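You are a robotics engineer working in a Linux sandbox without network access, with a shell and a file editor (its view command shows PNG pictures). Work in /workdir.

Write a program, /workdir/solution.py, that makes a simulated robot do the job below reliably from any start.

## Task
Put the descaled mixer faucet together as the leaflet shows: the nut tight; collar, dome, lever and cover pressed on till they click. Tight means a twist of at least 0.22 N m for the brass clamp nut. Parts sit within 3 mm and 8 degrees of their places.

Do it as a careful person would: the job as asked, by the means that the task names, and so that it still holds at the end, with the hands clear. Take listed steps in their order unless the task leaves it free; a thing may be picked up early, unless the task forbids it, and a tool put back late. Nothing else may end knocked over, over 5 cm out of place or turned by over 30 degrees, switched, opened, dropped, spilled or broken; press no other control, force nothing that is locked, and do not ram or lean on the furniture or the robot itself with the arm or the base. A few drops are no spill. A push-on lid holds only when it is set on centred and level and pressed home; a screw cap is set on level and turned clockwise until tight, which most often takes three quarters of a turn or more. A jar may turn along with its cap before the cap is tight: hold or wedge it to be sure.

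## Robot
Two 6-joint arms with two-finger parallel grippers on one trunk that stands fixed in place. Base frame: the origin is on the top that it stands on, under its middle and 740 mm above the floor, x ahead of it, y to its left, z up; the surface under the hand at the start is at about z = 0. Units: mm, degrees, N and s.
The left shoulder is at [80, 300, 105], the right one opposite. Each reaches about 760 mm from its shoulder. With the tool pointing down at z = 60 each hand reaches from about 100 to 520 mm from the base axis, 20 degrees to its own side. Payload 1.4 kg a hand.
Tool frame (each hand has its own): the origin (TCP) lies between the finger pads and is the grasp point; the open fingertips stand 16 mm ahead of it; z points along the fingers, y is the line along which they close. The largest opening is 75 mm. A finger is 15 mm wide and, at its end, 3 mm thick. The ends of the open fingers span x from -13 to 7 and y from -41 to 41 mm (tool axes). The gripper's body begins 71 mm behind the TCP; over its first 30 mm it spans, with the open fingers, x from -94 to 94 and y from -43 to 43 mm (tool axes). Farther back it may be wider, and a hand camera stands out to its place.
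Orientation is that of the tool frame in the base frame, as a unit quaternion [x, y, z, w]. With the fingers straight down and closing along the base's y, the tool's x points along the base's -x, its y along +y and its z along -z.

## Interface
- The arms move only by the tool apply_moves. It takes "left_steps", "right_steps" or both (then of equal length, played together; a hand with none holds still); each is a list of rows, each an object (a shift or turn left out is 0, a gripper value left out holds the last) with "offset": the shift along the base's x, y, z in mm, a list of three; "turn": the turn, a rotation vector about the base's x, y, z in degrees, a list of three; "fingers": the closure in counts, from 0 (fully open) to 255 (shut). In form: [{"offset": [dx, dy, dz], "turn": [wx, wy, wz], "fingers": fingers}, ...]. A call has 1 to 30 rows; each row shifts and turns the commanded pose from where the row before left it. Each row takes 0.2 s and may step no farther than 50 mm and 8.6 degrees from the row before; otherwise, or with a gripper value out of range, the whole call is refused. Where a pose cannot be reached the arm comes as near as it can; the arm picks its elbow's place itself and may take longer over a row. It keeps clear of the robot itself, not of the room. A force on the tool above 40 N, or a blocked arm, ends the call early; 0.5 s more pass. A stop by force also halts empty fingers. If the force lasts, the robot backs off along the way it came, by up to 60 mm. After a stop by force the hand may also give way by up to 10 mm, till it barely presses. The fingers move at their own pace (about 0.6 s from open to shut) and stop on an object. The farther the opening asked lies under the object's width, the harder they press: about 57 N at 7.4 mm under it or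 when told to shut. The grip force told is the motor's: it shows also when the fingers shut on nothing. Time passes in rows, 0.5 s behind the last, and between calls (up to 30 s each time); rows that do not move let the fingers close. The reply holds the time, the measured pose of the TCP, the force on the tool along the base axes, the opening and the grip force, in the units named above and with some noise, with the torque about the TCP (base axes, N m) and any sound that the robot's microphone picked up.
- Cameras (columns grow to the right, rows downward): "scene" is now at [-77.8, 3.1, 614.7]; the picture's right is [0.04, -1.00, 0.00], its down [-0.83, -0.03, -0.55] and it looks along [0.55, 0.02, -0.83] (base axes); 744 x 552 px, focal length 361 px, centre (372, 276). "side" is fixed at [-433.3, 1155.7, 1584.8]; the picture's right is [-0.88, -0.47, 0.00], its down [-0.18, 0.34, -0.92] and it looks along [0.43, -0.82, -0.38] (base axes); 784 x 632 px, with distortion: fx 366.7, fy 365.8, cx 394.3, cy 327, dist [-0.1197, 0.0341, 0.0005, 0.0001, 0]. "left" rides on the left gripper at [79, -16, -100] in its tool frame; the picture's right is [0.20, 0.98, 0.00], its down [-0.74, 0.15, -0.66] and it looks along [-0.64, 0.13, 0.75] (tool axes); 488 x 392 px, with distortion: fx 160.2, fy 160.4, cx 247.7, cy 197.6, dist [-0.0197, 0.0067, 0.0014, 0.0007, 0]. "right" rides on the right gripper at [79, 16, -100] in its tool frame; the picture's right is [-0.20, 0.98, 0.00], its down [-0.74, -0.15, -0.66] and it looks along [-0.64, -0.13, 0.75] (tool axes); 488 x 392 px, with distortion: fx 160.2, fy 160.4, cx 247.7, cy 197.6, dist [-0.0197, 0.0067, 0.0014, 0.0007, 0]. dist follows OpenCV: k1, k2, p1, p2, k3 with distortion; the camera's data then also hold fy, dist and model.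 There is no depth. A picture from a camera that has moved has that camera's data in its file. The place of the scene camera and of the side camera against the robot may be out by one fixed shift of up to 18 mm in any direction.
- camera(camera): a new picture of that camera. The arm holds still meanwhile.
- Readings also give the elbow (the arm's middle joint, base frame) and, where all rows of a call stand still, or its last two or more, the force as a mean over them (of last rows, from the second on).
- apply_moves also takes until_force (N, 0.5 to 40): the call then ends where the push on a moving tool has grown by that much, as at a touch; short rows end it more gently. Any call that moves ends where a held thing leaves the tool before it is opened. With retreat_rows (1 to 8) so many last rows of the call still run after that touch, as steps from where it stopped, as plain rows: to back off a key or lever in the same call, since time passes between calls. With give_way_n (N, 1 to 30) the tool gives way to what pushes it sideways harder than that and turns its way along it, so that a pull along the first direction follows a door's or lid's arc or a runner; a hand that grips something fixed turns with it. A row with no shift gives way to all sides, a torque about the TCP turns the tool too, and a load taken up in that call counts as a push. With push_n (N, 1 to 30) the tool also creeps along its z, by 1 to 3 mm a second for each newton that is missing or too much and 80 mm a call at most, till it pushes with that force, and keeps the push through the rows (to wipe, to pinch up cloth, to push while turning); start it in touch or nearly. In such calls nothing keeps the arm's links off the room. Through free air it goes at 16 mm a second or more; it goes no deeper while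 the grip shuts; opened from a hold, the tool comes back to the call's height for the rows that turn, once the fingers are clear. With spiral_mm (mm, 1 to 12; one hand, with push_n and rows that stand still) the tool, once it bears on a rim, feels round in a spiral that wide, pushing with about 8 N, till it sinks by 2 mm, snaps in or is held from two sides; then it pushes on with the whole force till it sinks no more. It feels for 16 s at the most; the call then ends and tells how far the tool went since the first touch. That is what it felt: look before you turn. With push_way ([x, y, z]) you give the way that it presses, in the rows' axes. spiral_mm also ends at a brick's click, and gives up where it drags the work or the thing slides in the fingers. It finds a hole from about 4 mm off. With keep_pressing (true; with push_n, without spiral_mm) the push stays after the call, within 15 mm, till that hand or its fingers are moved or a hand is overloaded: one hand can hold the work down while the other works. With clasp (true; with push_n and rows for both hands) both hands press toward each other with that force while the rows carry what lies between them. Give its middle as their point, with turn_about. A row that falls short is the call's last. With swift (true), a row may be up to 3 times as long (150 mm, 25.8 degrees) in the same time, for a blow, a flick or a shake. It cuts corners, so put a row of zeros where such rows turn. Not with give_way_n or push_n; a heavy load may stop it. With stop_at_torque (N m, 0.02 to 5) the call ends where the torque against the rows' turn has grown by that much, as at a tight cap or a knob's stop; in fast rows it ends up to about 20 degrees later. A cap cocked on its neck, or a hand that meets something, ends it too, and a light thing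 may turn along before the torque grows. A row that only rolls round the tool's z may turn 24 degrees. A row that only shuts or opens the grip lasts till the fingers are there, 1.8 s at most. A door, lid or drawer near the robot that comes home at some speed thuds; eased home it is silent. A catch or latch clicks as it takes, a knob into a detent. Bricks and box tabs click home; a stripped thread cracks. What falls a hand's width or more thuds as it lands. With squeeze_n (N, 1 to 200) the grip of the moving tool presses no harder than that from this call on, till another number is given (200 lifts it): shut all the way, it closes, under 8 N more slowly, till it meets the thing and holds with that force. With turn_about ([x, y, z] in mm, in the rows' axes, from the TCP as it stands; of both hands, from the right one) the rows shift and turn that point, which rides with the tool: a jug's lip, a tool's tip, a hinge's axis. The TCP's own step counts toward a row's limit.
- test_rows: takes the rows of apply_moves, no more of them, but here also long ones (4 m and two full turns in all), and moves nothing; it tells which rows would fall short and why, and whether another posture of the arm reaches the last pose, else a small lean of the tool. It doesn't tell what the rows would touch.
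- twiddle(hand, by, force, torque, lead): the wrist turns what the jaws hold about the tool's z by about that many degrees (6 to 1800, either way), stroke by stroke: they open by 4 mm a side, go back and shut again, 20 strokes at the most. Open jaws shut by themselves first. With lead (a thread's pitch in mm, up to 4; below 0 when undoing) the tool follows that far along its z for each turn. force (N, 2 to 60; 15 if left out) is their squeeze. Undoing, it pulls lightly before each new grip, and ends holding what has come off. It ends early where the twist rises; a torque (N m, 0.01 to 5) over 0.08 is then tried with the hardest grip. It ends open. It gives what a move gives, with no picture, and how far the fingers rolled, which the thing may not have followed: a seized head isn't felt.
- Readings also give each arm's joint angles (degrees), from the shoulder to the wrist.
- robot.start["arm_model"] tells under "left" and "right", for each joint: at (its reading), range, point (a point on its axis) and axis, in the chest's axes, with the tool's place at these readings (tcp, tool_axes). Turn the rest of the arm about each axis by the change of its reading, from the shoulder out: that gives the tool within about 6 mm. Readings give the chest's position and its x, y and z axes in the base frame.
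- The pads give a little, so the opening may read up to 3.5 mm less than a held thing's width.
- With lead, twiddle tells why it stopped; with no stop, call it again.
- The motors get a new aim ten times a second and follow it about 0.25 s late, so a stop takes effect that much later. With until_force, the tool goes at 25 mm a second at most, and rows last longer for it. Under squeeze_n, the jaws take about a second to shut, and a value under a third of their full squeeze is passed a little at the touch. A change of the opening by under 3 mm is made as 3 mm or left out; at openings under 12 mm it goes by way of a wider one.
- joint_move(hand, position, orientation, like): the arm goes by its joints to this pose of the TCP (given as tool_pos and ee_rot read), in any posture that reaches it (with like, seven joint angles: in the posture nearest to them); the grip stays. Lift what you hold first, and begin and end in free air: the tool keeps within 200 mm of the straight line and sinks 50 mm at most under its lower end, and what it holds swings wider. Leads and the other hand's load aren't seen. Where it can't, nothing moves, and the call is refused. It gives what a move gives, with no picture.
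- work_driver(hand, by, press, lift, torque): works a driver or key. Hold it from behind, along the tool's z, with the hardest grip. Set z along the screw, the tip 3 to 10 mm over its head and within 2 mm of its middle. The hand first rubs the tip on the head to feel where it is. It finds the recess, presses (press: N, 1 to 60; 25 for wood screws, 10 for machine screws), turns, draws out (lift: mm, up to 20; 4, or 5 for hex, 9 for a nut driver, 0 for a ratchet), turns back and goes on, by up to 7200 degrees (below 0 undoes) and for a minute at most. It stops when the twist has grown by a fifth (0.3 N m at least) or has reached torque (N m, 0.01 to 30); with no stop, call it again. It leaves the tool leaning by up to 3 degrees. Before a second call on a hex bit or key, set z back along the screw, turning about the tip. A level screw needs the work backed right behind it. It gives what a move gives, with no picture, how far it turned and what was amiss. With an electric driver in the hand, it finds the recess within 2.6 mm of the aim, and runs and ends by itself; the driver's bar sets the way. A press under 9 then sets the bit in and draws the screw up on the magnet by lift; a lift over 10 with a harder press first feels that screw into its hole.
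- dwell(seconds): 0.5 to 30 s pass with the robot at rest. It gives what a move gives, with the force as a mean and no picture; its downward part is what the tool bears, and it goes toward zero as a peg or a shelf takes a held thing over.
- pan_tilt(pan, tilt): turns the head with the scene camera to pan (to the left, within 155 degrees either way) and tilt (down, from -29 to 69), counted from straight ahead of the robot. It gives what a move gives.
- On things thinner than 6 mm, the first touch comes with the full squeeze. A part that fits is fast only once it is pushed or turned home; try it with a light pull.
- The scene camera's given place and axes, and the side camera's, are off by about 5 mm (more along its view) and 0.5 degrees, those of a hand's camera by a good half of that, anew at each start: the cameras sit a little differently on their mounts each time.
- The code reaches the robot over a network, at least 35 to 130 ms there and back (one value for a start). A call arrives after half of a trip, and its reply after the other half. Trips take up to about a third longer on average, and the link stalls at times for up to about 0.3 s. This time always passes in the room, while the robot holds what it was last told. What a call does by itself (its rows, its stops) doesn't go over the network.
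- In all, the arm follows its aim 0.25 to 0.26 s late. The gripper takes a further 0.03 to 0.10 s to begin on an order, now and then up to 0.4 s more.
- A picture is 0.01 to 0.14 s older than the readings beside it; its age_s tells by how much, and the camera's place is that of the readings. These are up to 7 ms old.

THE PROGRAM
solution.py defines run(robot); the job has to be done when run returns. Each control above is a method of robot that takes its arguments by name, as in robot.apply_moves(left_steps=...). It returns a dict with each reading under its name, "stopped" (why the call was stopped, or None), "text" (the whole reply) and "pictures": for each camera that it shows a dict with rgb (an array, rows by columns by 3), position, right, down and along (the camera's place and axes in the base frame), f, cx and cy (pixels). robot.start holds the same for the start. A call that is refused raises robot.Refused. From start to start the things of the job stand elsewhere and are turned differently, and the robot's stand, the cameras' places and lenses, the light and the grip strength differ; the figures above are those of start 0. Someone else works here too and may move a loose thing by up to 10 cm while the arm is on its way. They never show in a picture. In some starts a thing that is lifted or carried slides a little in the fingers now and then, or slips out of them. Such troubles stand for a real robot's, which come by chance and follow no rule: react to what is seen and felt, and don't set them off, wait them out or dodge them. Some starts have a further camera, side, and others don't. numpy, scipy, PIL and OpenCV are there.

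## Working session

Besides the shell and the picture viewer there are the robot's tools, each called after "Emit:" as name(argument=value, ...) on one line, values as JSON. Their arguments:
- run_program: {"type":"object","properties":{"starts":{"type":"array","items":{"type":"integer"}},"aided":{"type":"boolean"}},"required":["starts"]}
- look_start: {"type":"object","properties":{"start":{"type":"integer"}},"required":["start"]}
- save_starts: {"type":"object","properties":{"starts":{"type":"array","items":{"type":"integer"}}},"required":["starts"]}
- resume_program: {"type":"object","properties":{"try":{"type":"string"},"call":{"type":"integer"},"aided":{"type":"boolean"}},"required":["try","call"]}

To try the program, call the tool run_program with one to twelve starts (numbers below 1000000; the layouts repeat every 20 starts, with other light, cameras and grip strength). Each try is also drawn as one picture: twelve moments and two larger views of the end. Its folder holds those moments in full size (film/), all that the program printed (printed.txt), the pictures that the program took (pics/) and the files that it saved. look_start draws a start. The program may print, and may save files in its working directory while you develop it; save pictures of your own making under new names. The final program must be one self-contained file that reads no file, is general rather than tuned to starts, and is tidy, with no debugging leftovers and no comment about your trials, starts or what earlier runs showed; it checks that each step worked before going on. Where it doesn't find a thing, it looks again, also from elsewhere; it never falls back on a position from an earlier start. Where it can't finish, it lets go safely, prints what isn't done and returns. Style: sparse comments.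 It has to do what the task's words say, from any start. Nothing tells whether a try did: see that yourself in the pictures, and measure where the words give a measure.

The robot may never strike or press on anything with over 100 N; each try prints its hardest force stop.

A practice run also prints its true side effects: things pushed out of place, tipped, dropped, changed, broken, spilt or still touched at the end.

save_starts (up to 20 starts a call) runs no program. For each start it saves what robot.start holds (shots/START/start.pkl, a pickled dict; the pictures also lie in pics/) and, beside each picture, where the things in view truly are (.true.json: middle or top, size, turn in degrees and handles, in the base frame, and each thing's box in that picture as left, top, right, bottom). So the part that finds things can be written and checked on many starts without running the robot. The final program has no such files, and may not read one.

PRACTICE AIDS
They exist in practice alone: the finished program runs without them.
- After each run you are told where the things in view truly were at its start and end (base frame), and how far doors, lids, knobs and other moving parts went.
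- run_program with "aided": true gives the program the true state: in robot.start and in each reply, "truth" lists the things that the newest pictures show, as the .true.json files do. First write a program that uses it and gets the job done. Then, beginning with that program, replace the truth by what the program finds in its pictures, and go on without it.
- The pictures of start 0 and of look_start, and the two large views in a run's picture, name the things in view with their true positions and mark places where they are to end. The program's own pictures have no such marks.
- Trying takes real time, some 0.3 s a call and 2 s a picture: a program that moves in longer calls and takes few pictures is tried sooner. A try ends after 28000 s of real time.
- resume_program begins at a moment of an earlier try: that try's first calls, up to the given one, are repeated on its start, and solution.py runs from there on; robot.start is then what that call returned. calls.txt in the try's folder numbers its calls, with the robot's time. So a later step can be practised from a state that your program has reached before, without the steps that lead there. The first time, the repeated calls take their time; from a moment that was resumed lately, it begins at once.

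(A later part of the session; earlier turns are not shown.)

```bash
cd /workdir; for s in 308 314; do echo == $s; grep -v '^  ' runs/035_start$s/log.txt | head -n 14 | cut -c1-240; ls runs/035_start$s | head -30 | tr '\n' ' '; done
```

```text
== 308
[8] find | body.75(20,-2,0,-6) #1 joints=[-0.2 -0.1 -0.  -2.3 -0.5  0.3]
[12] tie | body.74(7,-12,0,0) #2 joints=[-1.3 -0.9  0.4 -0.8 -2.9 -6.6] mount=[ 1.2 -0.3  1.7]
[16] tie | body.77(7,-9,0,0) #3 joints=[ 2.8  0.6 -0.2 -1.9  3.5  1.1] mount=[-1.1 -1.8  3.6]
[20] find | body.00 yell.70(-2,-4,0,2) #4 joints=[-1.2 -0.7  0.2 -1.4 -3.1 -6.7]
[24] find | body.80(8,-7,0,-2) yell.70(2,-5,0,-1) WR.92(5,-6,0) BR.90(0,-6,0) WR.89(1,-6,0) cart.51(2,-3,0,85) nut.81(0,-4,0) #5 joints=[-0.5 -0.8  0.3 -1.4 -2.3 -3.7]
[28] find | body.00 yell.73(2,-5,0,-1) #6 joints=[-0.5 -0.7  0.3 -1.5 -2.3 -3.6]
[32] find | body.77(8,-6,0,-2) yell.68(2,-5,0,-1) #7 joints=[-0.5 -0.6  0.3 -1.6 -2.2 -3.4]
[36] find | body.72(6,-5,0,-1) oran.75(11,-5,0,-1) #8 joints=[ 2.   0.1  0.  -1.7  2.8 -0.8]
[40] find | body.75(5,-4,0,-1) oran.75(9,-5,0,-1) spou.65(12,-5,0,0) dome.53(9,-6,0) leve.69(9,-4,0,-1) cove.96(8,-3,0) #9 joints=[ 2.1 -0.1  0.1 -1.6  2.9 -0.6]
[48] approach cart at [ 228.4 -250.1    4. ] t0.1 y-79.1 TRUE [ 226 -248    4] t0 y-82 | yell.70 #10 met=0.63
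Traceback (most recent call last):
<run_path>.Setback: the cartridge is not where it was

wall 96 cpu 19
calls.pkl calls.txt film film.png log.txt pics printed.txt solution.py v001.jpg v002.jpg v003.jpg v004.jpg v005.jpg v006.jpg v007.jpg v008.jpg v009.jpg v010.jpg == 314
[8] find | body.77(1,8,0,2) #1 joints=[-0.   0.5  0.2 -0.8 -1.6  0.1]
[12] tie | body.70(4,3,0,1) #2 joints=[-0.6  0.2  0.1 -0.  -1.8  0.4] mount=[-2.  -1.3  3.3]
[16] tie | body.72(0,6,0,2) #3 joints=[-1.3  0.4  0.2  3.   1.8 -0.3] mount=[ 2.1 -0.7  2.9]
[20] find | body.70(-2,7,0,1) yell.64(0,8,0,1) #4 joints=[ 0.4 -0.1  0.5 -0.2 -1.9  1.7]
[24] find | body.63(-2,7,0,1) yell.63(1,9,0,1) WR.90(2,10,0) BR.79(1,9,0) WR.87(3,8,0) cart.51(2,7,0,96) nut.68(2,7,0) #5 joints=[ 0.4 -0.1  0.5 -0.3 -1.9  1.8]
[28] find | body.00 yell.64(-1,9,0,1) #6 joints=[ 0.5 -0.3  0.7 -0.1 -1.9  2.1]
[32] find | body.74(-3,7,0,0) yell.60(-1,9,0,1) #7 joints=[ 0.6 -0.3  0.7 -0.2 -1.8  2.1]
[36] find | body.78(-3,7,0,0) yell.61(-1,9,0,1) #8 joints=[ 0.4 -0.3  0.7 -0.2 -2.   1.9]
[40] find | body.74(-4,7,0,1) oran.68(-10,10,0,1) #9 joints=[-1.5  0.2  0.3  3.   1.  -1. ]
[44] find | body.73(-4,7,0,1) oran.67(-10,10,0,1) spou.51(-10,13,0,3) leve.67(-8,10,0,1) cove.95(-8,9,0) #10 joints=[-1.5 -0.   0.4  3.   1.1 -0.8]
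[48] find | body.75(-6,7,0,1) oran.63(-12,10,0,1) dome.40(-1,10,0) #11 joints=[-1.6 -0.2  0.8  3.1  0.9 -0.9]
[56] approach cart at [ 269.3 -263.6    4. ] t0.0 y-81.9 TRUE [ 270 -271    4] t0 y-98 | yell.68 #12 met=0.63
Traceback (most recent call last):
<run_path>.Setback: the cartridge is not where it was
calls.pkl calls.txt film film.png log.txt pics printed.txt solution.py v001.jpg v002.jpg v003.jpg v004.jpg v005.jpg v006.jpg v007.jpg v008.jpg v009.jpg v010.jpg v011.jpg v012.jpg 
```

```bash
cd /workdir; cat src/c_parts.py; sed -n 1,254p src/d_seeing.py
```

```text
# ---------------------------------------------------------------- the faucet
# Each part's frame lies at the middle of its foot, with x toward its slot, rib, nozzle or handle.
# The level faces of chrome look grey on a tray; elsewhere they may mirror anything.

TRAY, SLAB = 4, 52.2
RIB = lattice(19.8, 19.8, -2.5, 2.5, 8, 35.5, 4)


def body_shape(_=None):
    slot = [Line((19.9, s * 5.1, 127), (19.9, s * 5.1, 157), (0, -s, 0), (0.6, 0.4, 0)) for s in (1, -1)]
    return slot + [Hull(box(-70, 70, -100, 100, 35, SLAB), GREY, 7, floor=40), Hull(box(-68, 68, -98, 98, 0, 35)),
                   Tube(0, 27.9, 52, 76), Rim(27.9, 75.7, ANY), Tube(0, 20.5, 76, 125, BRASS),
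                   Tube(18, 20.5, 125, 158.5, BRASS), Rim(20.2, 158.7, BRASS, "far"), Rim(-18, 159, ANY)]


def glide_shape(level=ANY):
    return annulus(22.1, 26.5, 5, PALE if level == GREY else ANY)


def seal_shape(_=None):
    return annulus(22.1, 26.5, 5, DARK)


def spout_shape(level=ANY):
    return [Tube(21.5, 26.5, 2, 39.7, ANY), Rim(26.5, 39.6, level), Rim(-21.3, 39.6, level), Rim(26.5, 2, ANY, "near"),
            pipe((26, 22), (44, 22), 10, ANY), pipe((44, 22), (128, 52), 10, ANY), pipe((128, 52), (158, 62), 11),
            pipe((156, 32), (156, 64), 12)]


def collar_shape(level=ANY):
    return [Tube(21.5, 27.5, 0, 12, ANY), Rim(27.5, 12, level), Rim(-21.2, 12, level), Rim(27.5, 0, ANY, "near")]


def cartridge_shape(_=None):
    return [Tube(0, 17.3, 0, 7.7), Tube(0, 17.3, 7.7, 37, BLUE), Rim(17.3, 7.7, BLUE, "near"), Rim(17.3, 0, PALE, "near"),
            Rim(17.1, 36.9, BLUE, "far"), Tube(0, 12.3, 37, 50.2, BLUE), Rim(12.1, 50.1, BLUE, "far"),
            Hull(box(-4.2, 4.2, -4.2, 4.2, 50, 72.8), (-0.2, 0, 0.7), floor=51), Hull(box(16.8, 20.4, -4.4, 4.4, 2, 36), RED)]


def toppled_shape(_=None):
    """The cartridge on its side, with the origin under its neck and x toward its stem."""
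    bars = [(-48, -40.3, 17.3, None), (-40.3, -11, 17.3, BLUE), (-11, 2.2, 12.3, BLUE), (2.2, 24.8, 4.8, (-0.2, 0, 0.7))]
    return [pipe((x0, 17.3), (x1, 17.3), r, look, 2.5) for x0, x1, r, look in bars]


def nut_shape(_=None):
    return [Tube(13.2, 24, 0, 19.4, BRONZE), Rim(24, 0, BRONZE, "near"), Rim(23.8, 19.4, BRONZE, "far"),
            Tube(13.2, 18, 19.4, 28), Rim(-13.2, 28.1, ANY)]


def dome_shape(level=ANY):
    return [Tube(18, 27.5, 0, 21, ANY), Tube(18, 27.7, 21, 33.8, ANY, 21.2), Rim(21.2, 33.8, level, "far"),
            Rim(-18, 34, level), Rim(27.6, 21, level, "near"), Rim(27.5, 0, ANY, "near")]


def lever_shape(level=ANY):
    return [Tube(0, 19, 0, 23.2, ANY), Tube(0, 19, 23.2, 26.2, None, 16), Rim(16, 26.2, level, "far"), Rim(19, 0, ANY, "near"),
            Rim(19, 23.2, level, "near"), Tube(0, 3.8, 26.2, 32, DARK), Hull(bevelled(17, 85, -7.9, 7.9, 16, 25.9, 1.6), level),
            Rim(2.5, 26.1, RED, at=(26, -3.6)), Rim(2.5, 26.1, BLUE, at=(26, 3.6))]


def cover_shape(_=None):
    return [Tube(0, 10.9, 0, 9.8, DARK), Rim(10.8, 9.8, DARK, "far"), Rim(10.9, 0, DARK, "near")]


def tray_shape(look):
    return [Hull(rounded(270, 240, 18, 10.9, 11), look, 9, swell=-1)]


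def leaflet_shape():
    """The room that the leaflet's stand takes up behind the orange tray."""
    return [Hull(box(-380, -175, -260, 235, 0, 30) + box(-380, -335, -260, 235, 30, 270))]


@dataclass(frozen=True)
class Kind:
    name: str
    shape: Callable
    tray: str
    entry: str                # its way over the rim
    fix: str                  # how it is made fast
    seat: float               # height of its foot at the end
    width: float              # between the pads
    hold: float               # height of the pads over its foot
    top: float                # height of its upper face
    shows: float              # the least share of its outline that counts as seen
    straddle: float = 44.5    # the opening at which the fingertips stand on that face
    meets: float = 159        # height of its foot where it first meets the faucet
    hover: float = 173        # height of its foot clear over the faucet
    lies: float = TRAY        # height of its foot on the tray
    aside: float = 0          # from its axis to the pads
    lean: int = 26            # the hand's least lean, which keeps the wrist off its stop over the faucet
    squeeze: float = 200
    turn: float = None        # its direction from the faucet's front, if that matters
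    prop: tuple = None        # the block that props it on the tray


GLIDE = Kind("white glide ring", glide_shape, "yellow", "plain", "slide", 75.3, 53, 2.5, 5, 0.6, lies=12, squeeze=25)
SEAL = Kind("black seal ring", seal_shape, "yellow", "hook", "drop", 80.3, 4.8, 8.8, 5, 0.6, lies=12, squeeze=15, aside=24.3)
CARTRIDGE = Kind("cartridge", cartridge_shape, "yellow", "into", "key", 127.7, 24.6, 46.5, 50.2, 0.42, 15, squeeze=30, turn=0)
TOPPLED = replace(CARTRIDGE, shape=toppled_shape, fix="none", hold=17.3, shows=0.5)
STEPS = [
    GLIDE,
    SEAL,
    Kind("spout", spout_shape, "orange", "over", "rest", 85.3, 53, 14, 39.7, 0.38,
         lean=34, turn=-55, prop=(136, 176, -20, 20, 0, 30)),
    replace(SEAL, seat=125.3),
    replace(GLIDE, seat=130.3),
    Kind("collar", collar_shape, "yellow", "over", "click", 136, 55, 10, 12, 0.42),
    CARTRIDGE,
    Kind("nut", nut_shape, "yellow", "plain", "screw", 149, 48, 13, 28, 0.5, hover=211),
    Kind("dome", dome_shape, "orange", "over", "click", 148, 55, 11.5, 34, 0.38, 36, 168.4, 211),
    Kind("lever", lever_shape, "orange", "plain", "click", 183, 38, 11.5, 26.2, 0.38, 19, 200.3, 214,
         turn=0, prop=(66, 84, -12, 12, 0, 16)),
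    Kind("cover", cover_shape, "orange", "on", "click", 209.2, 22, 9.3, 9.8, 0.6, 12, 215, 230),
]

# Cross-sections of a finger in the tool frame: z, x from, x to, thickness.
FINGERTIP = [(14.5, -5.15, 5.7, 2.8), (-4, -20.9, 6.2, 5.85)]
FINGER = [(15.5, -4.5, 5.7, 2.5), (-4, -21, 6.2, 6), (-52, -60, 10, 25), (-71, -72, 12, 20)]
PAD, TIP = np.array([0.0, 0.0, 10.0]), np.array([5.0, 0.0, 15.5])


def finger(sections, y, **options):
    return Hull([(x, y + np.sign(y) * d, z) for z, x0, x1, depth in sections for x in (x0, x1) for d in (0, depth)], **options)


# ---------------------------------------------------------------- seeing

OPPONENT = np.array([[0.33, 0.33, 0.33], [0.7, 0, -0.7], [-0.6, 1.2, -0.6]])
# How far beside an outline its edges are sought in each round, in pixels.
FINE = (6, 4, 2.5, 2)
COARSE = (24, 12, 6, 3, 2)
# The share of an outline that meets edges by chance.
CHANCE = 0.25


class Thing:
    """A frame that hangs on a parent frame; six filter states tell how it may be off."""

    def __init__(self, world, name, shape=(), parent=None, T=np.eye(4), spread=(0, 0)):
        self.world, self.name, self.shape, self.parent, self.T = world, name, list(shape), parent, T
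        self.states = world.enrol(self)
        self.present = True
        self.doubt(spread)

    def pose(self):
        return self.T if self.parent is None else self.parent.pose() @ self.T

    def own_twists(self):
        T = self.pose()
        turn = np.radians(T[:3, :3])
        return np.block([[T[:3, :3], np.cross(T[:3, 3], turn.T).T], [np.zeros((3, 3)), turn]])

    def twists(self):
        """How each state moves this frame: shift at the origin and turn, in the base axes."""
        twists = np.zeros((6, len(self.world.cov))) if self.parent is None else self.parent.twists()
        twists[:, self.states] = self.own_twists()
        return twists

    def correct(self, step):
        self.T = self.T @ nudge(step)

    def doubt(self, spread):
        spread = np.repeat(spread, 6 // len(spread))
        self.world.cov[self.states, self.states] += np.diag(np.square(spread))

    def put(self, parent, pose, spread):
        self.parent, self.T, self.present = parent, pose if parent is None else inverse(parent.pose()) @ pose, True
        self.world.cov[self.states], self.world.cov[:, self.states] = 0, 0
        self.doubt(spread)

    def holds(self, points, margin):
        local = carry(inverse(self.pose()), points)
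        return any(piece.solid and piece.holds(local, margin).any() for piece in self.shape)


def strength(fall, look):
    """How clearly a fall of colour across an edge suits the edge's look."""
    return np.where(look.any(-1), (fall * look).sum(-1), np.linalg.norm(fall @ OPPONENT.T, axis=-1))


def belief(g):
    g = np.maximum(g, 0) ** 2
    return g / (g + 0.08 ** 2)


class Shot:
    def __init__(self, picture, camera):
        self.camera, self.rgb, self.blurred, self.met = camera, picture["rgb"], {}, {}
        self.f = np.array([picture["f"], picture.get("fy", picture["f"])])
        self.centre = np.array([picture["cx"], picture["cy"]]) - 0.5
        self.dist = np.array(picture.get("dist", [0] * 5), float)

    def project(self, points, camera):
        C = carry(inverse(camera), points)
        depth = np.maximum(C[..., 2], 1e-3)
        a, b = C[..., 0] / depth, C[..., 1] / depth
        k1, k2, p1, p2 = self.dist[:4]
        r2 = np.minimum(a * a + b * b, 6.0)
        radial = 1 + r2 * (k1 + k2 * r2)
        u = a * radial + 2 * p1 * a * b + p2 * (r2 + 2 * a * a)
        v = b * radial + 2 * p2 * a * b + p1 * (r2 + 2 * b * b)
        return np.stack([u, v], -1) * self.f + self.centre

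    def shows(self, uv, margin=3):
        return ((uv > margin) & (uv < np.array(self.rgb.shape[1::-1]) - 1 - margin)).all(-1)

    def sample(self, uv, scale):
        if scale not in self.blurred:
            self.blurred[scale] = cv2.GaussianBlur(self.rgb.astype(np.float32), (0, 0), 0.6 * scale)
        where = np.clip(uv, -9, 9999).astype(np.float32)
        return cv2.remap(self.blurred[scale], where, None, cv2.INTER_LINEAR, borderMode=cv2.BORDER_REPLICATE)

    def trace(self, shape, T, camera, blockers, margin=3):
        """The visible edges of a shape at T: points, pixels, outward normals in the picture, looks, pieces."""
        edges = edges_of(shape, carry(inverse(T), camera[:3, 3]))
        points = carry(T, edges[:, :3])
        keep = self.shows(self.project(points, camera), margin)
        for pieces, back in blockers:
            eye, local = carry(back, camera[:3, 3]), carry(back, points)
            for piece in pieces:
                if piece.solid and keep.any():
                    keep[keep] = ~piece.hides(eye, local[keep])
        edges, points = edges[keep], points[keep]
        uv = self.project(points, camera)
        along, outward = (self.project(points + 0.3 * edges[:, k:k + 3] @ T[:3, :3].T, camera) - uv for k in (3, 6))
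        normal = unit(along)[:, ::-1] * [1, -1]
        return points, uv, normal * np.where((outward * normal).sum(1) < 0, -1, 1)[:, None], edges[:, 9:12], edges[:, 12]

    def steps(self, uv, normal, look, reach):
        """The three strongest colour steps along each normal: offsets and weights."""
        scale = max(1, reach / 6)
        s = np.arange(-reach / scale - 1.5, reach / scale + 1.6, 0.5)
        tangent = normal[:, ::-1] * [1, -1]
        line = uv[:, None] + scale * s[:, None] * normal[:, None]
        colours = sum(self.sample(line + k * scale * tangent[:, None], scale) for k in (-1.2, 0, 1.2)) / 3
        g = strength((colours[:, :-3] - colours[:, 3:]) / (colours.mean((1, 2), keepdims=True) + 25), look[:, None])
        before, at, after = g[:, :-2], g[:, 1:-1], g[:, 2:]
        peak = np.where((at > before) & (at >= after) & (at > 0), at, 0)
        offset = scale * (s[2:-3] + 0.25 + 0.25 * (before - after) / np.minimum(before - 2 * at + after, -1e-6))
        best = np.argsort(-peak, axis=1)[:, :3]
        peak = np.take_along_axis(peak, best, 1)
        return np.where(peak > 0, np.take_along_axis(offset, best, 1), 0), belief(peak)

    def scan(self, shape, T, camera, shifts, scale):
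        """The best score of a shape's outline over these shifts from T, and the pose that has it."""
        points, _, normal, look, _ = self.trace(shape, T, camera, [(shape, inverse(T))], -60)
        if len(points) < 12:
            return 0, T
        uv = self.project(points + shifts[:, None], camera)
        inner, outer = (self.sample(uv + k * scale * normal, scale) for k in (-0.8, 0.8))
        met = belief(0.7 * strength((inner - outer) / ((inner + outer).mean(-1, keepdims=True) / 2 + 25), look))
        scores = ((met - CHANCE) * self.shows(uv)).sum(1)
        return scores.max(), frame(shifts[scores.argmax()]) @ T

    def search(self, shape, centre, span, pitch, yaws=(0,)):
        """Likely poses of a shape that stands within the span of the centre, the best first."""
        camera, tile, found = self.camera.pose(), 7 * pitch, []
        shifts, span = lattice(-tile, tile, -tile, tile, 0, 0, pitch), max(span - tile, 0)
        for place in lattice(-span, span, -span, span, 0, 0, 2 * tile) + centre:
            if self.shows(self.project(place, camera), -40):
                found += [self.scan(shape, upright(*place, yaw), camera, shifts, max(1, pitch / 3)) for yaw in yaws]
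        return [pose for score, pose in sorted(found, key=lambda entry: -entry[0]) if score > 2]

    def best(self, shape, poses, shifts, count):
        camera = self.camera.pose()
        scans = [self.scan(shape, pose, camera, shifts, 1) for pose in poses]
        return [pose for _, pose in sorted(scans, key=lambda entry: -entry[0])[:count]]

    def rib_pose(self, shape, pose):
        """The pose turned so that its rib lies on red; if none shows, so that the rib is hidden."""
        camera, poses = self.camera.pose(), [pose @ upright(yaw=turn) for turn in range(0, 360, 4)]
        eyes = [carry(inverse(turned), camera[:3, 3]) for turned in poses]
        shown = ~np.array([np.any([piece.hides(eye, RIB) for piece in shape if isinstance(piece, Tube)], 0) for eye in eyes])
        colours = self.sample(self.project(np.array([carry(turned, RIB) for turned in poses]), camera), 1)
        red = colours @ RED / (colours.mean(-1) + 25)
        scores = (np.maximum(red - max(np.median(red[shown]), 0) - 0.05, 0) * shown).sum(1)
        if scores.max() > 0.15:
            return poses[scores.argmax()]
        return pose if shown[0].mean() < 0.5 else pose @ upright(yaw=bearing(-eyes[0]))


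class World:
    SURPRISE = 40

    def __init__(self):
        self.things, self.cov = [], np.zeros((0, 0))

    def enrol(self, thing):
        self.things.append(thing)
        self.cov = np.pad(self.cov, (0, 6))
        return slice(len(self.cov) - 6, len(self.cov))

    def save(self):
        return self.cov.copy(), [(thing.parent, thing.T, thing.present) for thing in self.things]

    def restore(self, saved):
        self.cov = saved[0].copy()
        for thing, state in zip(self.things, saved[1]):
            thing.parent, thing.T, thing.present = state

    def blockers(self, shot):
        return [(t.shape, inverse(t.pose())) for t in self.things if t.present and t.shape and t is not shot.camera]

    def measure(self, shots, things, reach):
        """Per thing in view: how the states move its edges, and where colour steps lie beside them."""
        for shot in shots:
            blockers, camera, sway = self.blockers(shot), shot.camera.pose(), shot.camera.twists()
            for thing in things:
                edges = shot.trace(thing.shape, thing.pose(), camera, blockers)
                # Edges that may look like anything mislead a wide search.
                points, uv, normal, look, pieces = (column[edges[3].any(1) | (reach < 10)] for column in edges)
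                if len(points) >= 6:
                    drift = (shot.project(points[:, None] + 0.1 * np.eye(3), camera) - uv[:, None]) / 0.1
                    pull = (drift * normal[:, None]).sum(2)
                    rows = np.hstack([pull, np.cross(points, pull)]) @ (thing.twists() - sway)
                    # Blur swells or shrinks the whole outline, and each piece may differ a little from its model.
                    swell = (pieces[:, None] == np.unique(pieces)) * np.linalg.norm(pull, axis=1, keepdims=True)
                    yield (rows, *shot.steps(uv, normal, look, reach), 0.25 * np.c_[np.ones(len(uv)), swell])

    def apply(self, step):
        for thing in self.things:
            if step[thing.states].any():
                thing.correct(step[thing.states])

    def fit(self, shots, things, reaches, start=0):
        """Updates the filter, beginning the start's step away from what it expects.

        Gives the share of the outlines that was met, their number of points, and how unlikely the change was.
        """
        n = len(self.cov)
        moved = np.zeros(n) + start
        self.apply(moved)
        for reach in reaches:
            found = list(self.measure(shots, things, reach))
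            if not found:
                return 0, 0, 0
            rows, offsets, weights, swells = zip(*found)
            offsets, weights, swells = np.vstack(offsets), np.vstack(weights), block_diag(*swells)
            rows, prior = np.hstack([np.vstack(rows), swells]), block_diag(self.cov, np.eye(swells.shape[1]))
            used, past, step = rows.any(0), np.pad(moved, (0, swells.shape[1])), np.zeros(len(prior))
            H, P = rows[:, used], prior[np.ix_(used, used)]
            for width in np.geomspace(0.7 * reach, max(0.45, 0.2 * reach), 6):
                share = weights * np.exp(-0.5 * ((offsets - (rows @ step)[:, None]) / width) ** 2)
                share /= (share.sum(1, keepdims=True) + 0.15) * max(width, 1.0) ** 2
                information = H.T @ (H * share.sum(1, keepdims=True))
                gain = np.linalg.inv(np.eye(len(P)) + information @ P)
                pull = gain @ (H.T @ (share * offsets).sum(1) + information @ past[used])
                step = prior[:, used] @ pull - past
            moved += step[:n]
            self.apply(step[:n])
        cov = (prior - prior[:, used] @ gain @ information @ prior[used])[:n, :n]
        self.cov = (cov + cov.T) / 2
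        met = (weights * np.exp(-0.5 * ((offsets - (rows @ step)[:, None]) / 0.7) ** 2)).max(1)
        return met.sum() / max(len(met), 24), len(met), pull @ P @ pull

    def match(self, shots, things, floor, guesses=(), reaches=FINE, mover=None, anew=None, sure=0, allowed=lambda: True):
        """Fits from where the things are expected and from each guess at the mover's pose; keeps the best fit.

        With anew, its doubt, the mover may also have been moved there, if the share sure is met.
        Gives the share met, 0 if under the floor.
        """
        before, mover = self.save(), mover or things[0]
        best, trials = (0, 0, before), [(guess, reaches, anew) for guess in guesses if anew]
        if mover.present:
            trials.append((mover.pose(), FINE, None))
            trials += [(guess, reaches, None) for guess in guesses if apart(guess, mover.pose())[0] < 25]
        for guess, rounds, doubt in trials:
            if doubt:
                mover.put(mover.parent, guess, doubt)
            start, shift = np.zeros(len(self.cov)), inverse(mover.pose()) @ guess
            start[mover.states] = np.r_[shift[:3, 3], rotvec(shift[:3, :3])]
            met, points, surprise = self.fit(shots, things, rounds, start)
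            evidence = points * (met - CHANCE - (self.SURPRISE if doubt else surprise) / 400)
            if met >= (sure if doubt else floor) and surprise < self.SURPRISE and evidence > best[0] and allowed():
                best = (evidence, met, self.save())
            self.restore(before)
        self.restore(best[2])
        return best[1]
```

```bash
cd /workdir; cat dev/replay.py; cat dev/t30.py | head -30; for s in 304 307 313; do echo == $s; ls runs/035_start$s/ck_*; grep -E 'INJECT|SETBACK|CHECKPOINT|move over|REGAINED|GAVE|confirm' runs/035_start$s/log.txt | cut -c1-170 | head -24; done
```

```text
"""replay.py RUN MAIN: runs the current sources open-loop on the recorded replies of a run."""
import sys,glob,os,pickle,cv2,numpy as np
class Replay:
    class Refused(Exception): pass
    def __init__(s,run): s.start,s.calls=pickle.load(open(f'/workdir/runs/{run}/calls.pkl','rb')); s.k=0
    def __getattr__(s,name):
        kind=lambda n,kw:(n,'fingers' in str(kw),tuple(k for k in kw if 'steps' in k),kw.get('camera'))
        def call(**kw):
            if name=='test_rows':
                if s.calls[s.k][0]!=name: return {'text':'every row is in reach'}
            else:
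                while s.calls[s.k][0]=='test_rows': s.k+=1
                want=kind(name,kw)
                if kind(*s.calls[s.k][:2])!=want:
                    if name=='apply_moves' and not want[1]: return s.last
                    while kind(*s.calls[s.k][:2])!=want: s.k+=1
            n,_,r=s.calls[s.k]; s.k+=1
            r=dict(r,pictures={c:dict(p,rgb=cv2.imdecode(p['rgb'],1)) for c,p in r.get('pictures',{}).items()})
            if 'left_tool_pos' in r: s.last=r
            return r
        return call
def load(main=None):
    G={}
    for f in sorted(glob.glob('/workdir/src/[a-y]_*.py'))+['/workdir/dev/z_dev.py']+([f'/workdir/dev/{main}.py'] if main else []): exec(compile(open(f).read(),f,'exec'),G)
    return G
if __name__=='__main__':
    for run in sys.argv[2:]:
        G=load(sys.argv[1]); d=f'/workdir/runs/re_{run}'; os.makedirs(d,exist_ok=True); os.chdir(d); G['run'](Replay(run))
"""t30.py RUN...: finds dropped parts in the recorded views of main8; also looks for each part that is not there."""
import sys,glob,pickle,time,re; sys.path.insert(0,'/workdir/dev')
import replay; G=replay.load(); globals().update(G)
DEV['log']=open('/dev/null','w')
def states(run):
    st,calls=pickle.load(open(f'/workdir/runs/{run}/calls.pkl','rb'))
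    for f in sorted(glob.glob(f'/workdir/runs/{run}/ck_d*.pkl'),key=lambda f:int(f.split('_d')[-1][:-4])):
        n=int(f.split('_d')[-1][:-4]); last=next(c[2] for c in calls[n-1::-1] if 'left_tool_pos' in c[2])
        class R:
            def dwell(s,**k): return last
        job=resume(R(),f[len('/workdir/runs/'):]); ck=pickle.load(open(f,'rb'))
        for t,(p,d) in zip(job.world.things,ck['things']): vars(t).update(d)
        name,kw,r=calls[n-1]; pic=dict(r['pictures'][kw['camera']]); pic['rgb']=cv2.imdecode(pic['rgb'],1)
        arm=next(a for a in job.arms if a.side==kw['camera'])
        yield n,job,Shot(pic,arm.camera),[p for p in job.parts if p.astray][-1],r.get('truth') or []
if __name__=='__main__':
  for run in sys.argv[1:]:
    ims=[]
    for n,job,shot,part,truth in states(run):
        last=part.pose()[:2,3]; ts=[t for t in truth if part.name in t['name']]; t=min(ts,key=lambda t:np.linalg.norm(t['centre'][:2]-last)) if ts else None
        tr=job.trays[part.kind.tray]; tt=true_of(tr); off=(tr.pose()-truth_pose(tt))[:2,3] if tt else 0
        t0=time.time(); met=job.locate(shot,part,last,150); dt=time.time()-t0
        s=f"{run[-3:]} {n} {short(part.name)} met {met:.2f} {dt:.0f}s"
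        if t:
            c=carry(part.pose(),[0,0,part.kind.top/2]); s+=f" true z{t['centre'][2]:.0f} t{min(t['tilt'],180-t['tilt']) if 'ring' in part.name else t['tilt']}"
            if met: s+=f" | z{c[2]:.1f} t{tilt(part.pose()):.0f}"+(f" dxy{c[:2]-t['centre'][:2]-off}" if not part.kind.prop else '')
        im=overlay(shot,[part] if met else []); u=shot.project(np.array(t['centre'] if t else [*last,0.]),shot.camera.pose()); u=np.clip((np.array([488,392])-u)*2,90,[886,694]).astype(int)
        im=np.ascontiguousarray(im[u[1]-90:u[1]+90,u[0]-90:u[0]+90,::-1]); cv2.putText(im,f"{run[-3:]} {n}",(3,14),0,.5,(0,0,255),1); ims.append(im)
        print(s,flush=True)
    ims+=[0*ims[0]]*(-len(ims)%8); cv2.imwrite(f'/tmp/d{run[-3:]}.png',np.vstack([np.hstack(ims[k:k+8]) for k in range(0,len(ims),8)]))
== 304
runs/035_start304/ck_d108.pkl
runs/035_start304/ck_d67.pkl
runs/035_start304/ck_d82.pkl
runs/035_start304/ck_d95.pkl
[55] INJECT topple cart at [ 264.7 -329.5   31.1] t47.6 y-82.6
[67] confirm cart at [ 302.6 -282.2    4.2] t0.0 y62.3 TRUE [ 303 -286   -3] t90 y-116 | body.69 yell.64 oran.58 #14 met=0.61
CHECKPOINT d67 call 67 cpu 41
[71] SETBACK no grasp suits the cartridge
[82] confirm cart at [ 303.3 -282.4    4. ] t0.0 y62.1 TRUE [ 303 -286   -3] t90 y-116 | body.70 yell.65 oran.78 #16 met=0.66
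CHECKPOINT d82 call 82 cpu 65
[84] SETBACK no grasp suits the cartridge
[95] confirm cart at [ 303.3 -282.6    4. ] t0.0 y62.1 TRUE [ 303 -286   -3] t90 y-116 | body.70 yell.65 oran.78 #18 met=0.67
CHECKPOINT d95 call 95 cpu 86
[97] SETBACK no grasp suits the cartridge
[108] confirm cart at [ 303.3 -282.6    4. ] t0.0 y62.1 TRUE [ 303 -286   -3] t90 y-116 | body.70 yell.64 oran.79 #20 met=0.67
CHECKPOINT d108 call 108 cpu 109
[110] SETBACK no grasp suits the cartridge
GAVE UP cartridge
== 307
runs/035_start307/ck_d106.pkl
runs/035_start307/ck_d119.pkl
runs/035_start307/ck_d132.pkl
runs/035_start307/ck_d177.pkl
runs/035_start307/ck_d93.pkl
[81] INJECT topple cart at [ 227.5 -335.3   27.5] t47.1 y109.4
[93] confirm cart at [ 281.  -298.8    4. ] t0.0 y30.7 TRUE [ 283 -294   -5] t90 y31 | body.74 yell.64 oran.80 #14 met=0.73
CHECKPOINT d93 call 93 cpu 45
[95] SETBACK no grasp suits the cartridge
[106] confirm cart at [ 279.5 -296.9    4. ] t0.0 y30.8 TRUE [ 283 -294   -5] t90 y31 | body.75 yell.66 oran.74 #16 met=0.71
CHECKPOINT d106 call 106 cpu 66
[108] SETBACK no grasp suits the cartridge
[119] confirm cart at [ 279.6 -297.1    4. ] t0.0 y31.1 TRUE [ 283 -294   -5] t90 y31 | body.74 yell.67 oran.69 #18 met=0.69
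CHECKPOINT d119 call 119 cpu 86
[121] SETBACK no grasp suits the cartridge
[132] confirm cart at [ 279.8 -297.3    3.9] t0.0 y30.7 TRUE [ 283 -294   -5] t90 y31 | body.74 yell.69 oran.72 #20 met=0.7
CHECKPOINT d132 call 132 cpu 108
[134] SETBACK no grasp suits the cartridge
GAVE UP cartridge
[166] INJECT slab cove at [271.3  13.5  52.2] t0.0 y135.0
[177] confirm cove at [279.2  16.   52.2] t0.0 y135.0 TRUE [284  25  53] t0 y133 | body.72 yell.55 oran.66 #25 met=0.57
CHECKPOINT d177 call 177 cpu 113
REGAINED cover 0
== 313
runs/035_start313/ck_d186.pkl
runs/035_start313/ck_d199.pkl
runs/035_start313/ck_d212.pkl
runs/035_start313/ck_d225.pkl
runs/035_start313/ck_d268.pkl
runs/035_start313/ck_d93.pkl
[81] INJECT topple cart at [ 265.6 -281.3   30.9] t46.3 y121.3
[93] confirm cart at [ 317.3 -244.7    4. ] t0.0 y35.0 TRUE [ 319 -252    4] t90 y35 | body.52 yell.70 oran.57 #17 met=0.78
CHECKPOINT d93 call 93 cpu 48
[98] move over cart at [ 317.3 -244.7    4. ] t0.0 y35.0 arm=right lean=-15 swing=22.7 to=[ 258.4 -284. ]
[126] confirm cart at [ 274.7 -289.8    4. ] t0.0 y-119.8 TRUE [ 293 -281   -5] t90 y-119 | body.68 yell.68 oran.57 #21 met=0.63
[128] move over cart at [ 274.7 -289.8    4. ] t0.0 y-119.8 arm=right lean=36 swing=58.8 to=[ 273.4 -292.6]
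[156] confirm cart at [ 260.  -279.7    4. ] t0.1 y14.8 TRUE [ 272 -281    4] t0 y18 | body.75 yell.66 oran.85 #25 met=0.58
REGAINED cartridge 0
[174] INJECT topple cart at [ 260.4 -282.4   31.3] t47.9 y23.1
[186] confirm cart at [ 304.1 -325.     4. ] t0.0 y-57.0 TRUE [ 308 -316   -5] t90 y-55 | body.77 yell.70 oran.73 #30 met=0.61
CHECKPOINT d186 call 186 cpu 139
[188] SETBACK no grasp suits the cartridge
[199] confirm cart at [ 304.8 -324.2    3.8] t0.0 y-56.7 TRUE [ 308 -316   -5] t90 y-55 | body.79 yell.70 oran.74 #32 met=0.62
CHECKPOINT d199 call 199 cpu 159
[201] SETBACK no grasp suits the cartridge
[212] confirm cart at [ 310.6 -320.4    3.2] t22.0 y-57.7 TRUE [ 308 -316   -5] t90 y-55 | body.78 yell.70 oran.73 #34 met=0.68
CHECKPOINT d212 call 212 cpu 177
[214] SETBACK no grasp suits the cartridge
[225] confirm cart at [ 304.7 -324.4    3.9] t0.0 y-57.0 TRUE [ 308 -316   -5] t90 y-55 | body.76 yell.70 oran.72 #36 met=0.6
CHECKPOINT d225 call 225 cpu 195
[227] SETBACK no grasp suits the cartridge
GAVE UP cartridge
[257] INJECT slab nut at [308.2 -38.9  52.2] t0.0 y-102.5
[268] confirm nut at [309.2 -47.2  52.9] t5.0 y-102.5 TRUE [317 -43  53] t0 y-102 | body.77 yell.76 oran.85 #41 met=0.58
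```

```bash
cd /workdir; cat src/e_arm.py
```

```text
# ---------------------------------------------------------------- moving

JOINTS = [0, 1, 3, 4, 5, 6]
ELBOW, WRIST = 2, 3
# With the elbow straighter than this, friction reads as a great force.
STRETCHED = 28
STIFFNESS = np.radians([80, 80, 80, 10, 10, 10])


class Linkage(Thing):
    """An arm's six joints; its states are the errors of their readings."""

    def __init__(self, world, model, chest):
        self.rest, self.range = np.array(model["at"])[JOINTS], np.array(model["range"])[JOINTS]
        self.points, self.axes = np.array(model["point"])[JOINTS] + chest, unit(np.array(model["axis"])[JOINTS])
        self.end = frame(np.array(model["tcp"]) + chest, Rotation.from_matrix(np.array(model["tool_axes"]).T).as_matrix())
        self.q = self.rest
        root = Thing(world, "root", spread=(2, 2, 0.7, 0.1, 0.1, 0.1))
        super().__init__(world, "joints", parent=root, T=np.zeros(6), spread=(1.5, 0.9, 0.7, 2.8, 2.5, 2))

    def forward(self, q):
        """The tool's pose, and the tool's shift and turn for a degree of each joint."""
        T, axes, points = np.eye(4), [], []
        for axis, point, angle in zip(self.axes, self.points, q - self.rest):
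            axes.append(T[:3, :3] @ axis)
            points.append(carry(T, point))
            turn = rot(axis * angle)
            T = T @ frame(point - turn @ point, turn)
        T = T @ self.end
        return T, np.vstack([np.radians(np.cross(axes, T[:3, 3] - np.array(points))).T, np.array(axes).T])

    def solve(self, T, q):
        for _ in range(30):
            at, jacobian = self.forward(q)
            miss = np.r_[T[:3, 3] - at[:3, 3], rotvec(T[:3, :3] @ at[:3, :3].T)]
            if abs(miss).max() < 0.005:
                return q
            step = np.linalg.solve(jacobian.T @ jacobian + 1e-4 * np.eye(6), jacobian.T @ miss)
            q = q + step / max(1.0, abs(step).max() / 20)
        return None

    def margin(self, q):
        return -np.inf if q is None else min(*(q - self.range[:, 0]), *(self.range[:, 1] - q), q[ELBOW] - STRETCHED)

    def pose(self):
        return self.parent.pose() @ self.forward(self.q + self.T)[0]

    def own_twists(self):
        T, jacobian = self.forward(self.q + self.T)
        turn = np.radians(jacobian[3:])
        return np.vstack([jacobian[:3] + np.cross(T[:3, 3], turn.T).T, turn])

    def correct(self, step):
        self.T = self.T + step


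def viewpoint(picture):
    axes = np.array([picture["right"], picture["down"], picture["along"]]).T
    return frame(picture["position"], Rotation.from_matrix(axes).as_matrix())


class Arm:
    WOBBLE = np.array([0.7, 0.7, 0.7, 0.22, 0.22, 0.22])

    def __init__(self, robot, world, side):
        self.robot, self.world, self.side, self.sign = robot, world, side, 1 if side == "left" else -1
        self.links = Linkage(world, robot.start["arm_model"][side], np.array(robot.start["chest position"]))
        self.tool = Thing(world, "tool", parent=self.links, spread=self.WOBBLE)
        self.palm = Thing(world, "palm", parent=self.tool, T=frame(PAD))
        self.home = leaning([290, 320 * self.sign, 210], 0, 20)
        self.read(robot.start)
        self.mount = inverse(self.links.pose()) @ viewpoint(robot.start["pictures"][side])
        self.camera = Thing(world, "camera", [Hull(box(-16, 16, -16, 16, -28, 2))], self.tool, self.mount, (2.6, 0.3))
        self.command, self.way, self.seen_from, self.clicked = self.links.q, np.zeros(6), self.links.pose(), False
        # Per joint: the bias and the half width of its dead band.
        self.play = np.c_[np.zeros(6), [0.5, 1.3, 1.15, 1.2, 0.75, 0.7]]
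        self.play_cov = np.tile(np.diag([0.3, 0.05]), (6, 1, 1))

    def find_fingertips(self, shots):
        """Tells the camera's place on its mount from the open fingers, which alone are dark in all these pictures."""
        shot = Shot(dict(self.robot.start["pictures"][self.side], rgb=np.max([shot.rgb for shot in shots], 0)), self.camera)
        whole, ys = self.tool.shape, self.opening / 2 * np.array([1, -1])
        self.tool.shape = [finger(FINGERTIP, y, look=DARK, spacing=1.2, floor=-3) for y in ys]
        self.world.match([shot], [self.tool], 0.6, [self.pose()], (9, 5, 3, 2))
        self.tool.shape = whole

    def read(self, reply):
        self.reply = reply
        told = {name: np.array(reply[f"{self.side}_{name}"])
                for name in ("tool_pos", "joint angles", "opening", "ft_force", "moment")}
        q = told["joint angles"][JOINTS]
        T, jacobian = self.links.forward(q)
        self.links.q = q + np.linalg.pinv(jacobian[:3]) @ (told["tool_pos"] - T[:3, 3])
        self.opening, self.force, self.moment = float(told["opening"]), told["ft_force"], told["moment"]
        ys = max(self.opening, 0.1) / 2 * np.array([1, -1])
        self.tool.shape = [finger(FINGER, y, swell=1.5) for y in ys] + [Hull(box(-85, 10, -50, 50, -160, -68))]

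    def shoot(self):
        """A picture. What the joints' errors don't explain fades as the arm moves on."""
        picture = self.robot.camera(camera=self.side)["pictures"][self.side]
        q = self.links.solve(viewpoint(picture) @ inverse(self.mount), self.links.q)
        self.links.q = self.links.q if q is None else q
        distance, angle = apart(self.links.pose(), self.seen_from)
        kept, states = 0.97 * np.exp(-distance / 150 - angle / 40), self.tool.states
        self.tool.T = nudge(kept * np.r_[self.tool.T[:3, 3], rotvec(self.tool.T[:3, :3])])
        self.world.cov[states] *= kept
        self.world.cov[:, states] *= kept
        self.tool.doubt(self.WOBBLE * np.sqrt(1 - kept ** 2))
        self.seen_from = self.links.pose()
        return Shot(picture, self.camera)

    def joints_for(self, pose):
        """The readings at which the tool truly has this pose, or None."""
        near = self.links.rest + [self.radial(pose[:3, 3]), 0, 0, -20, 0, 0]
        q = self.links.solve(inverse(self.links.parent.pose()) @ pose @ inverse(self.tool.T), near)
        return None if q is None else q - self.links.T

    def eased(self, pose):
        """The pose, leaned outward about the pads as far as keeps the wrist off its stop."""
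        pads, axis = carry(pose, PAD), rot([0, 0, self.radial(pose[:3, 3])]) @ [0, -1, 0]
        for _ in range(8):
            q = self.joints_for(pose)
            lack = 12 if q is None else q[WRIST] + 3 - self.links.range[WRIST, 1]
            if lack < 0.3:
                break
            pose = frame(pads, rot(lack / 2.5 * axis)) @ frame(-pads) @ pose
        return pose

    def pose(self):
        return self.tool.pose()

    def radial(self, p):
        return bearing(np.asarray(p)[:2] - self.links.points[0, :2])

    def room(self, *poses):
        """The least distance of a joint from its stop, over these poses."""
        return min(self.links.margin(self.joints_for(pose)) for pose in poses)

    def bulk(self, opening):
        """Points in the tool frame that fill the fingers, and the rest of the hand."""
        sections = np.array(FINGER)[::-1]
        fingers = []
        for z in np.linspace(15.5, -71, 9):
            x0, x1, depth = (np.interp(z, sections[:, 0], sections[:, k]) for k in (1, 2, 3))
            fingers += [lattice(x0, x1, s * opening / 2, s * (opening / 2 + depth), z, z) for s in (1, -1)]
        camera = carry(self.camera.T, lattice(-15, 15, -15, 15, -28, 2))
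        stalk = np.linspace(self.camera.T[:3, 3], [-15, 0, -140], 9)
        housing = [lattice(-95, 10, -46, 46, -101, -70), lattice(-76, -14, -31, 31, -200, -101)]
        return np.vstack(fingers), np.vstack([*housing, camera, stalk])

    def rows(self, commands):
        rows, before = [], self.links.forward(self.command)[0]
        for q in commands:
            T = self.links.forward(q)[0]
            rows.append((T[:3, 3] - before[:3, 3], rotvec(T[:3, :3] @ before[:3, :3].T)))
            before = T
        return rows

    def would_reach(self, poses):
        path = [self.joints_for(self.eased(pose)) for pose in poses]
        if any(q is None for q in path):
            return False
        rows = [{"offset": list(shift), "turn": list(turn)} for shift, turn in self.rows(path)]
        return "every row is in reach" in self.robot.test_rows(**{self.side + "_steps": rows})["text"]

    def send(self, rows, **options):
        """Plays the rows. Gives whether they ran to their end."""
        for first in range(0, len(rows), 30):
            self.read(self.robot.apply_moves(**{self.side + "_steps": rows[first:first + 30]}, **options))
            for sound in re.findall("snap|click|pop", "".join(re.findall("heard:.*", self.reply["text"]))):
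                self.clicked = sound != "pop"
            if self.reply["stopped"] or "out of reach" in self.reply["text"]:
                return False
        return True

    def command_joints(self, commands, rest=3, **options):
        rows = []
        for shift, turn in self.rows(commands):
            n = int(max(np.linalg.norm(shift) / 49, np.linalg.norm(turn) / 8.5)) + 1
            rows += [{"offset": list(shift / n), "turn": list(turn / n)}] * n
        finished = self.send(rows + [{}] * rest, **options)
        self.command = np.array(commands[-1])
        if not finished:
            self.rebase()
        if "left the tool" in str(self.reply["stopped"]):
            raise Setback(f"the {self.side} hand lost what it held")
        return finished

    def rebase(self):
        """After a stop, the robot goes on from where the arm stands."""
        self.command, self.way = self.links.q, np.zeros(6)
        self.play[:, 0] = 0
        self.play_cov[:, 0, 0] += 1

    def follow(self, path, free=True, **options):
        """Takes the joints along the path, leading each by its dead band. Free moves teach the bands."""
        at, command, commands = self.links.q.copy(), self.command, []
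        moved, travel = np.zeros(6, bool), abs(path[-1] - self.links.q).max()
        for q in path:
            moving = abs(q - at) > 0.06
            self.way, at = np.where(moving, np.sign(q - at), self.way), np.where(moving, q, at)
            command = np.where(moving, q + self.play[:, 0] + self.way * self.play[:, 1], command)
            commands.append(np.clip(command, *(self.links.range + [0.3, -0.3]).T))
            moved |= moving
        finished = self.command_joints(commands, **options)
        if free and self.reply["stopped"]:
            raise Setback(f"the {self.side} hand met something")
        if free and finished:
            self.learn(at, moved & (command == commands[-1]), travel)
        return finished

    def learn(self, aim, moved, travel):
        self.play_cov[:, 0, 0] += 0.003 + min(0.2, (travel / 60) ** 2)
        self.play_cov[:, 1, 1] += 0.001 + min(0.05, (travel / 150) ** 2)
        if abs(aim - self.links.q).max() > 6:
            self.rebase()
            return
        for j in np.flatnonzero(moved):
            h, cov, miss = np.array([1, self.way[j]]), self.play_cov[j], aim[j] - self.links.q[j]
            cov[0, 0] += max(0, abs(miss) - 0.8) ** 2
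            gain = cov @ h / (h @ cov @ h + 0.03)
            self.play[j] = np.clip(self.play[j] + gain * miss, [-5, 0.2], [5, 2.5])
            cov -= np.outer(gain, h @ cov)

    def line(self, poses, step):
        """Joint readings along straight lines through the poses."""
        path, start = [], self.pose()
        for end in poses:
            distance, angle = apart(start, end)
            for k in np.linspace(0, 1, int(max(distance / step, angle / min(6, step / 2))) + 2)[1:]:
                path.append(self.joints_for(self.eased(blend(start, end, k))))
                if path[-1] is None:
                    raise Setback(f"the {self.side} hand can't get there")
            start = end
        return path

    def move(self, *poses, step=28, **options):
        return self.follow(self.line(poses, step), **options)

    def settle(self, pose, within=0.6, step=8, plumb=0.5):
        """Moves to the pose again until the pads are near enough; plumb weighs their miss in height."""
        for attempt in range(5):
            self.move(pose, step=step)
            miss = carry(self.pose(), PAD) - carry(pose, PAD)
            if np.linalg.norm(miss * [1, 1, plumb]) < within:
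                break
            if attempt and np.linalg.norm(miss) > 15:
                raise Setback(f"the {self.side} hand is held up")

    def push(self, point, force):
        """Presses straight down at the point by winding up the joints' springs."""
        jacobian = self.links.forward(self.links.q + self.links.T)[1]
        down = -force * UP
        moment = np.cross(point - self.pose()[:3, 3], down) / 1000
        wind = (np.degrees(jacobian[:3].T @ down) / 1000 + jacobian[3:].T @ moment) / STIFFNESS
        self.way = np.clip(wind / 0.5, -1, 1)
        goal = np.clip(self.links.q + self.play[:, 0] + wind + self.way * self.play[:, 1], *(self.links.range + [0.3, -0.3]).T)
        return self.command_joints(np.linspace(self.command, goal, 4)[1:], rest=2)

    def grip(self, opening, squeeze=200):
        self.send([{"fingers": float(np.clip(255 * (1 - opening / 75), 0, 255))}], squeeze_n=squeeze)
```

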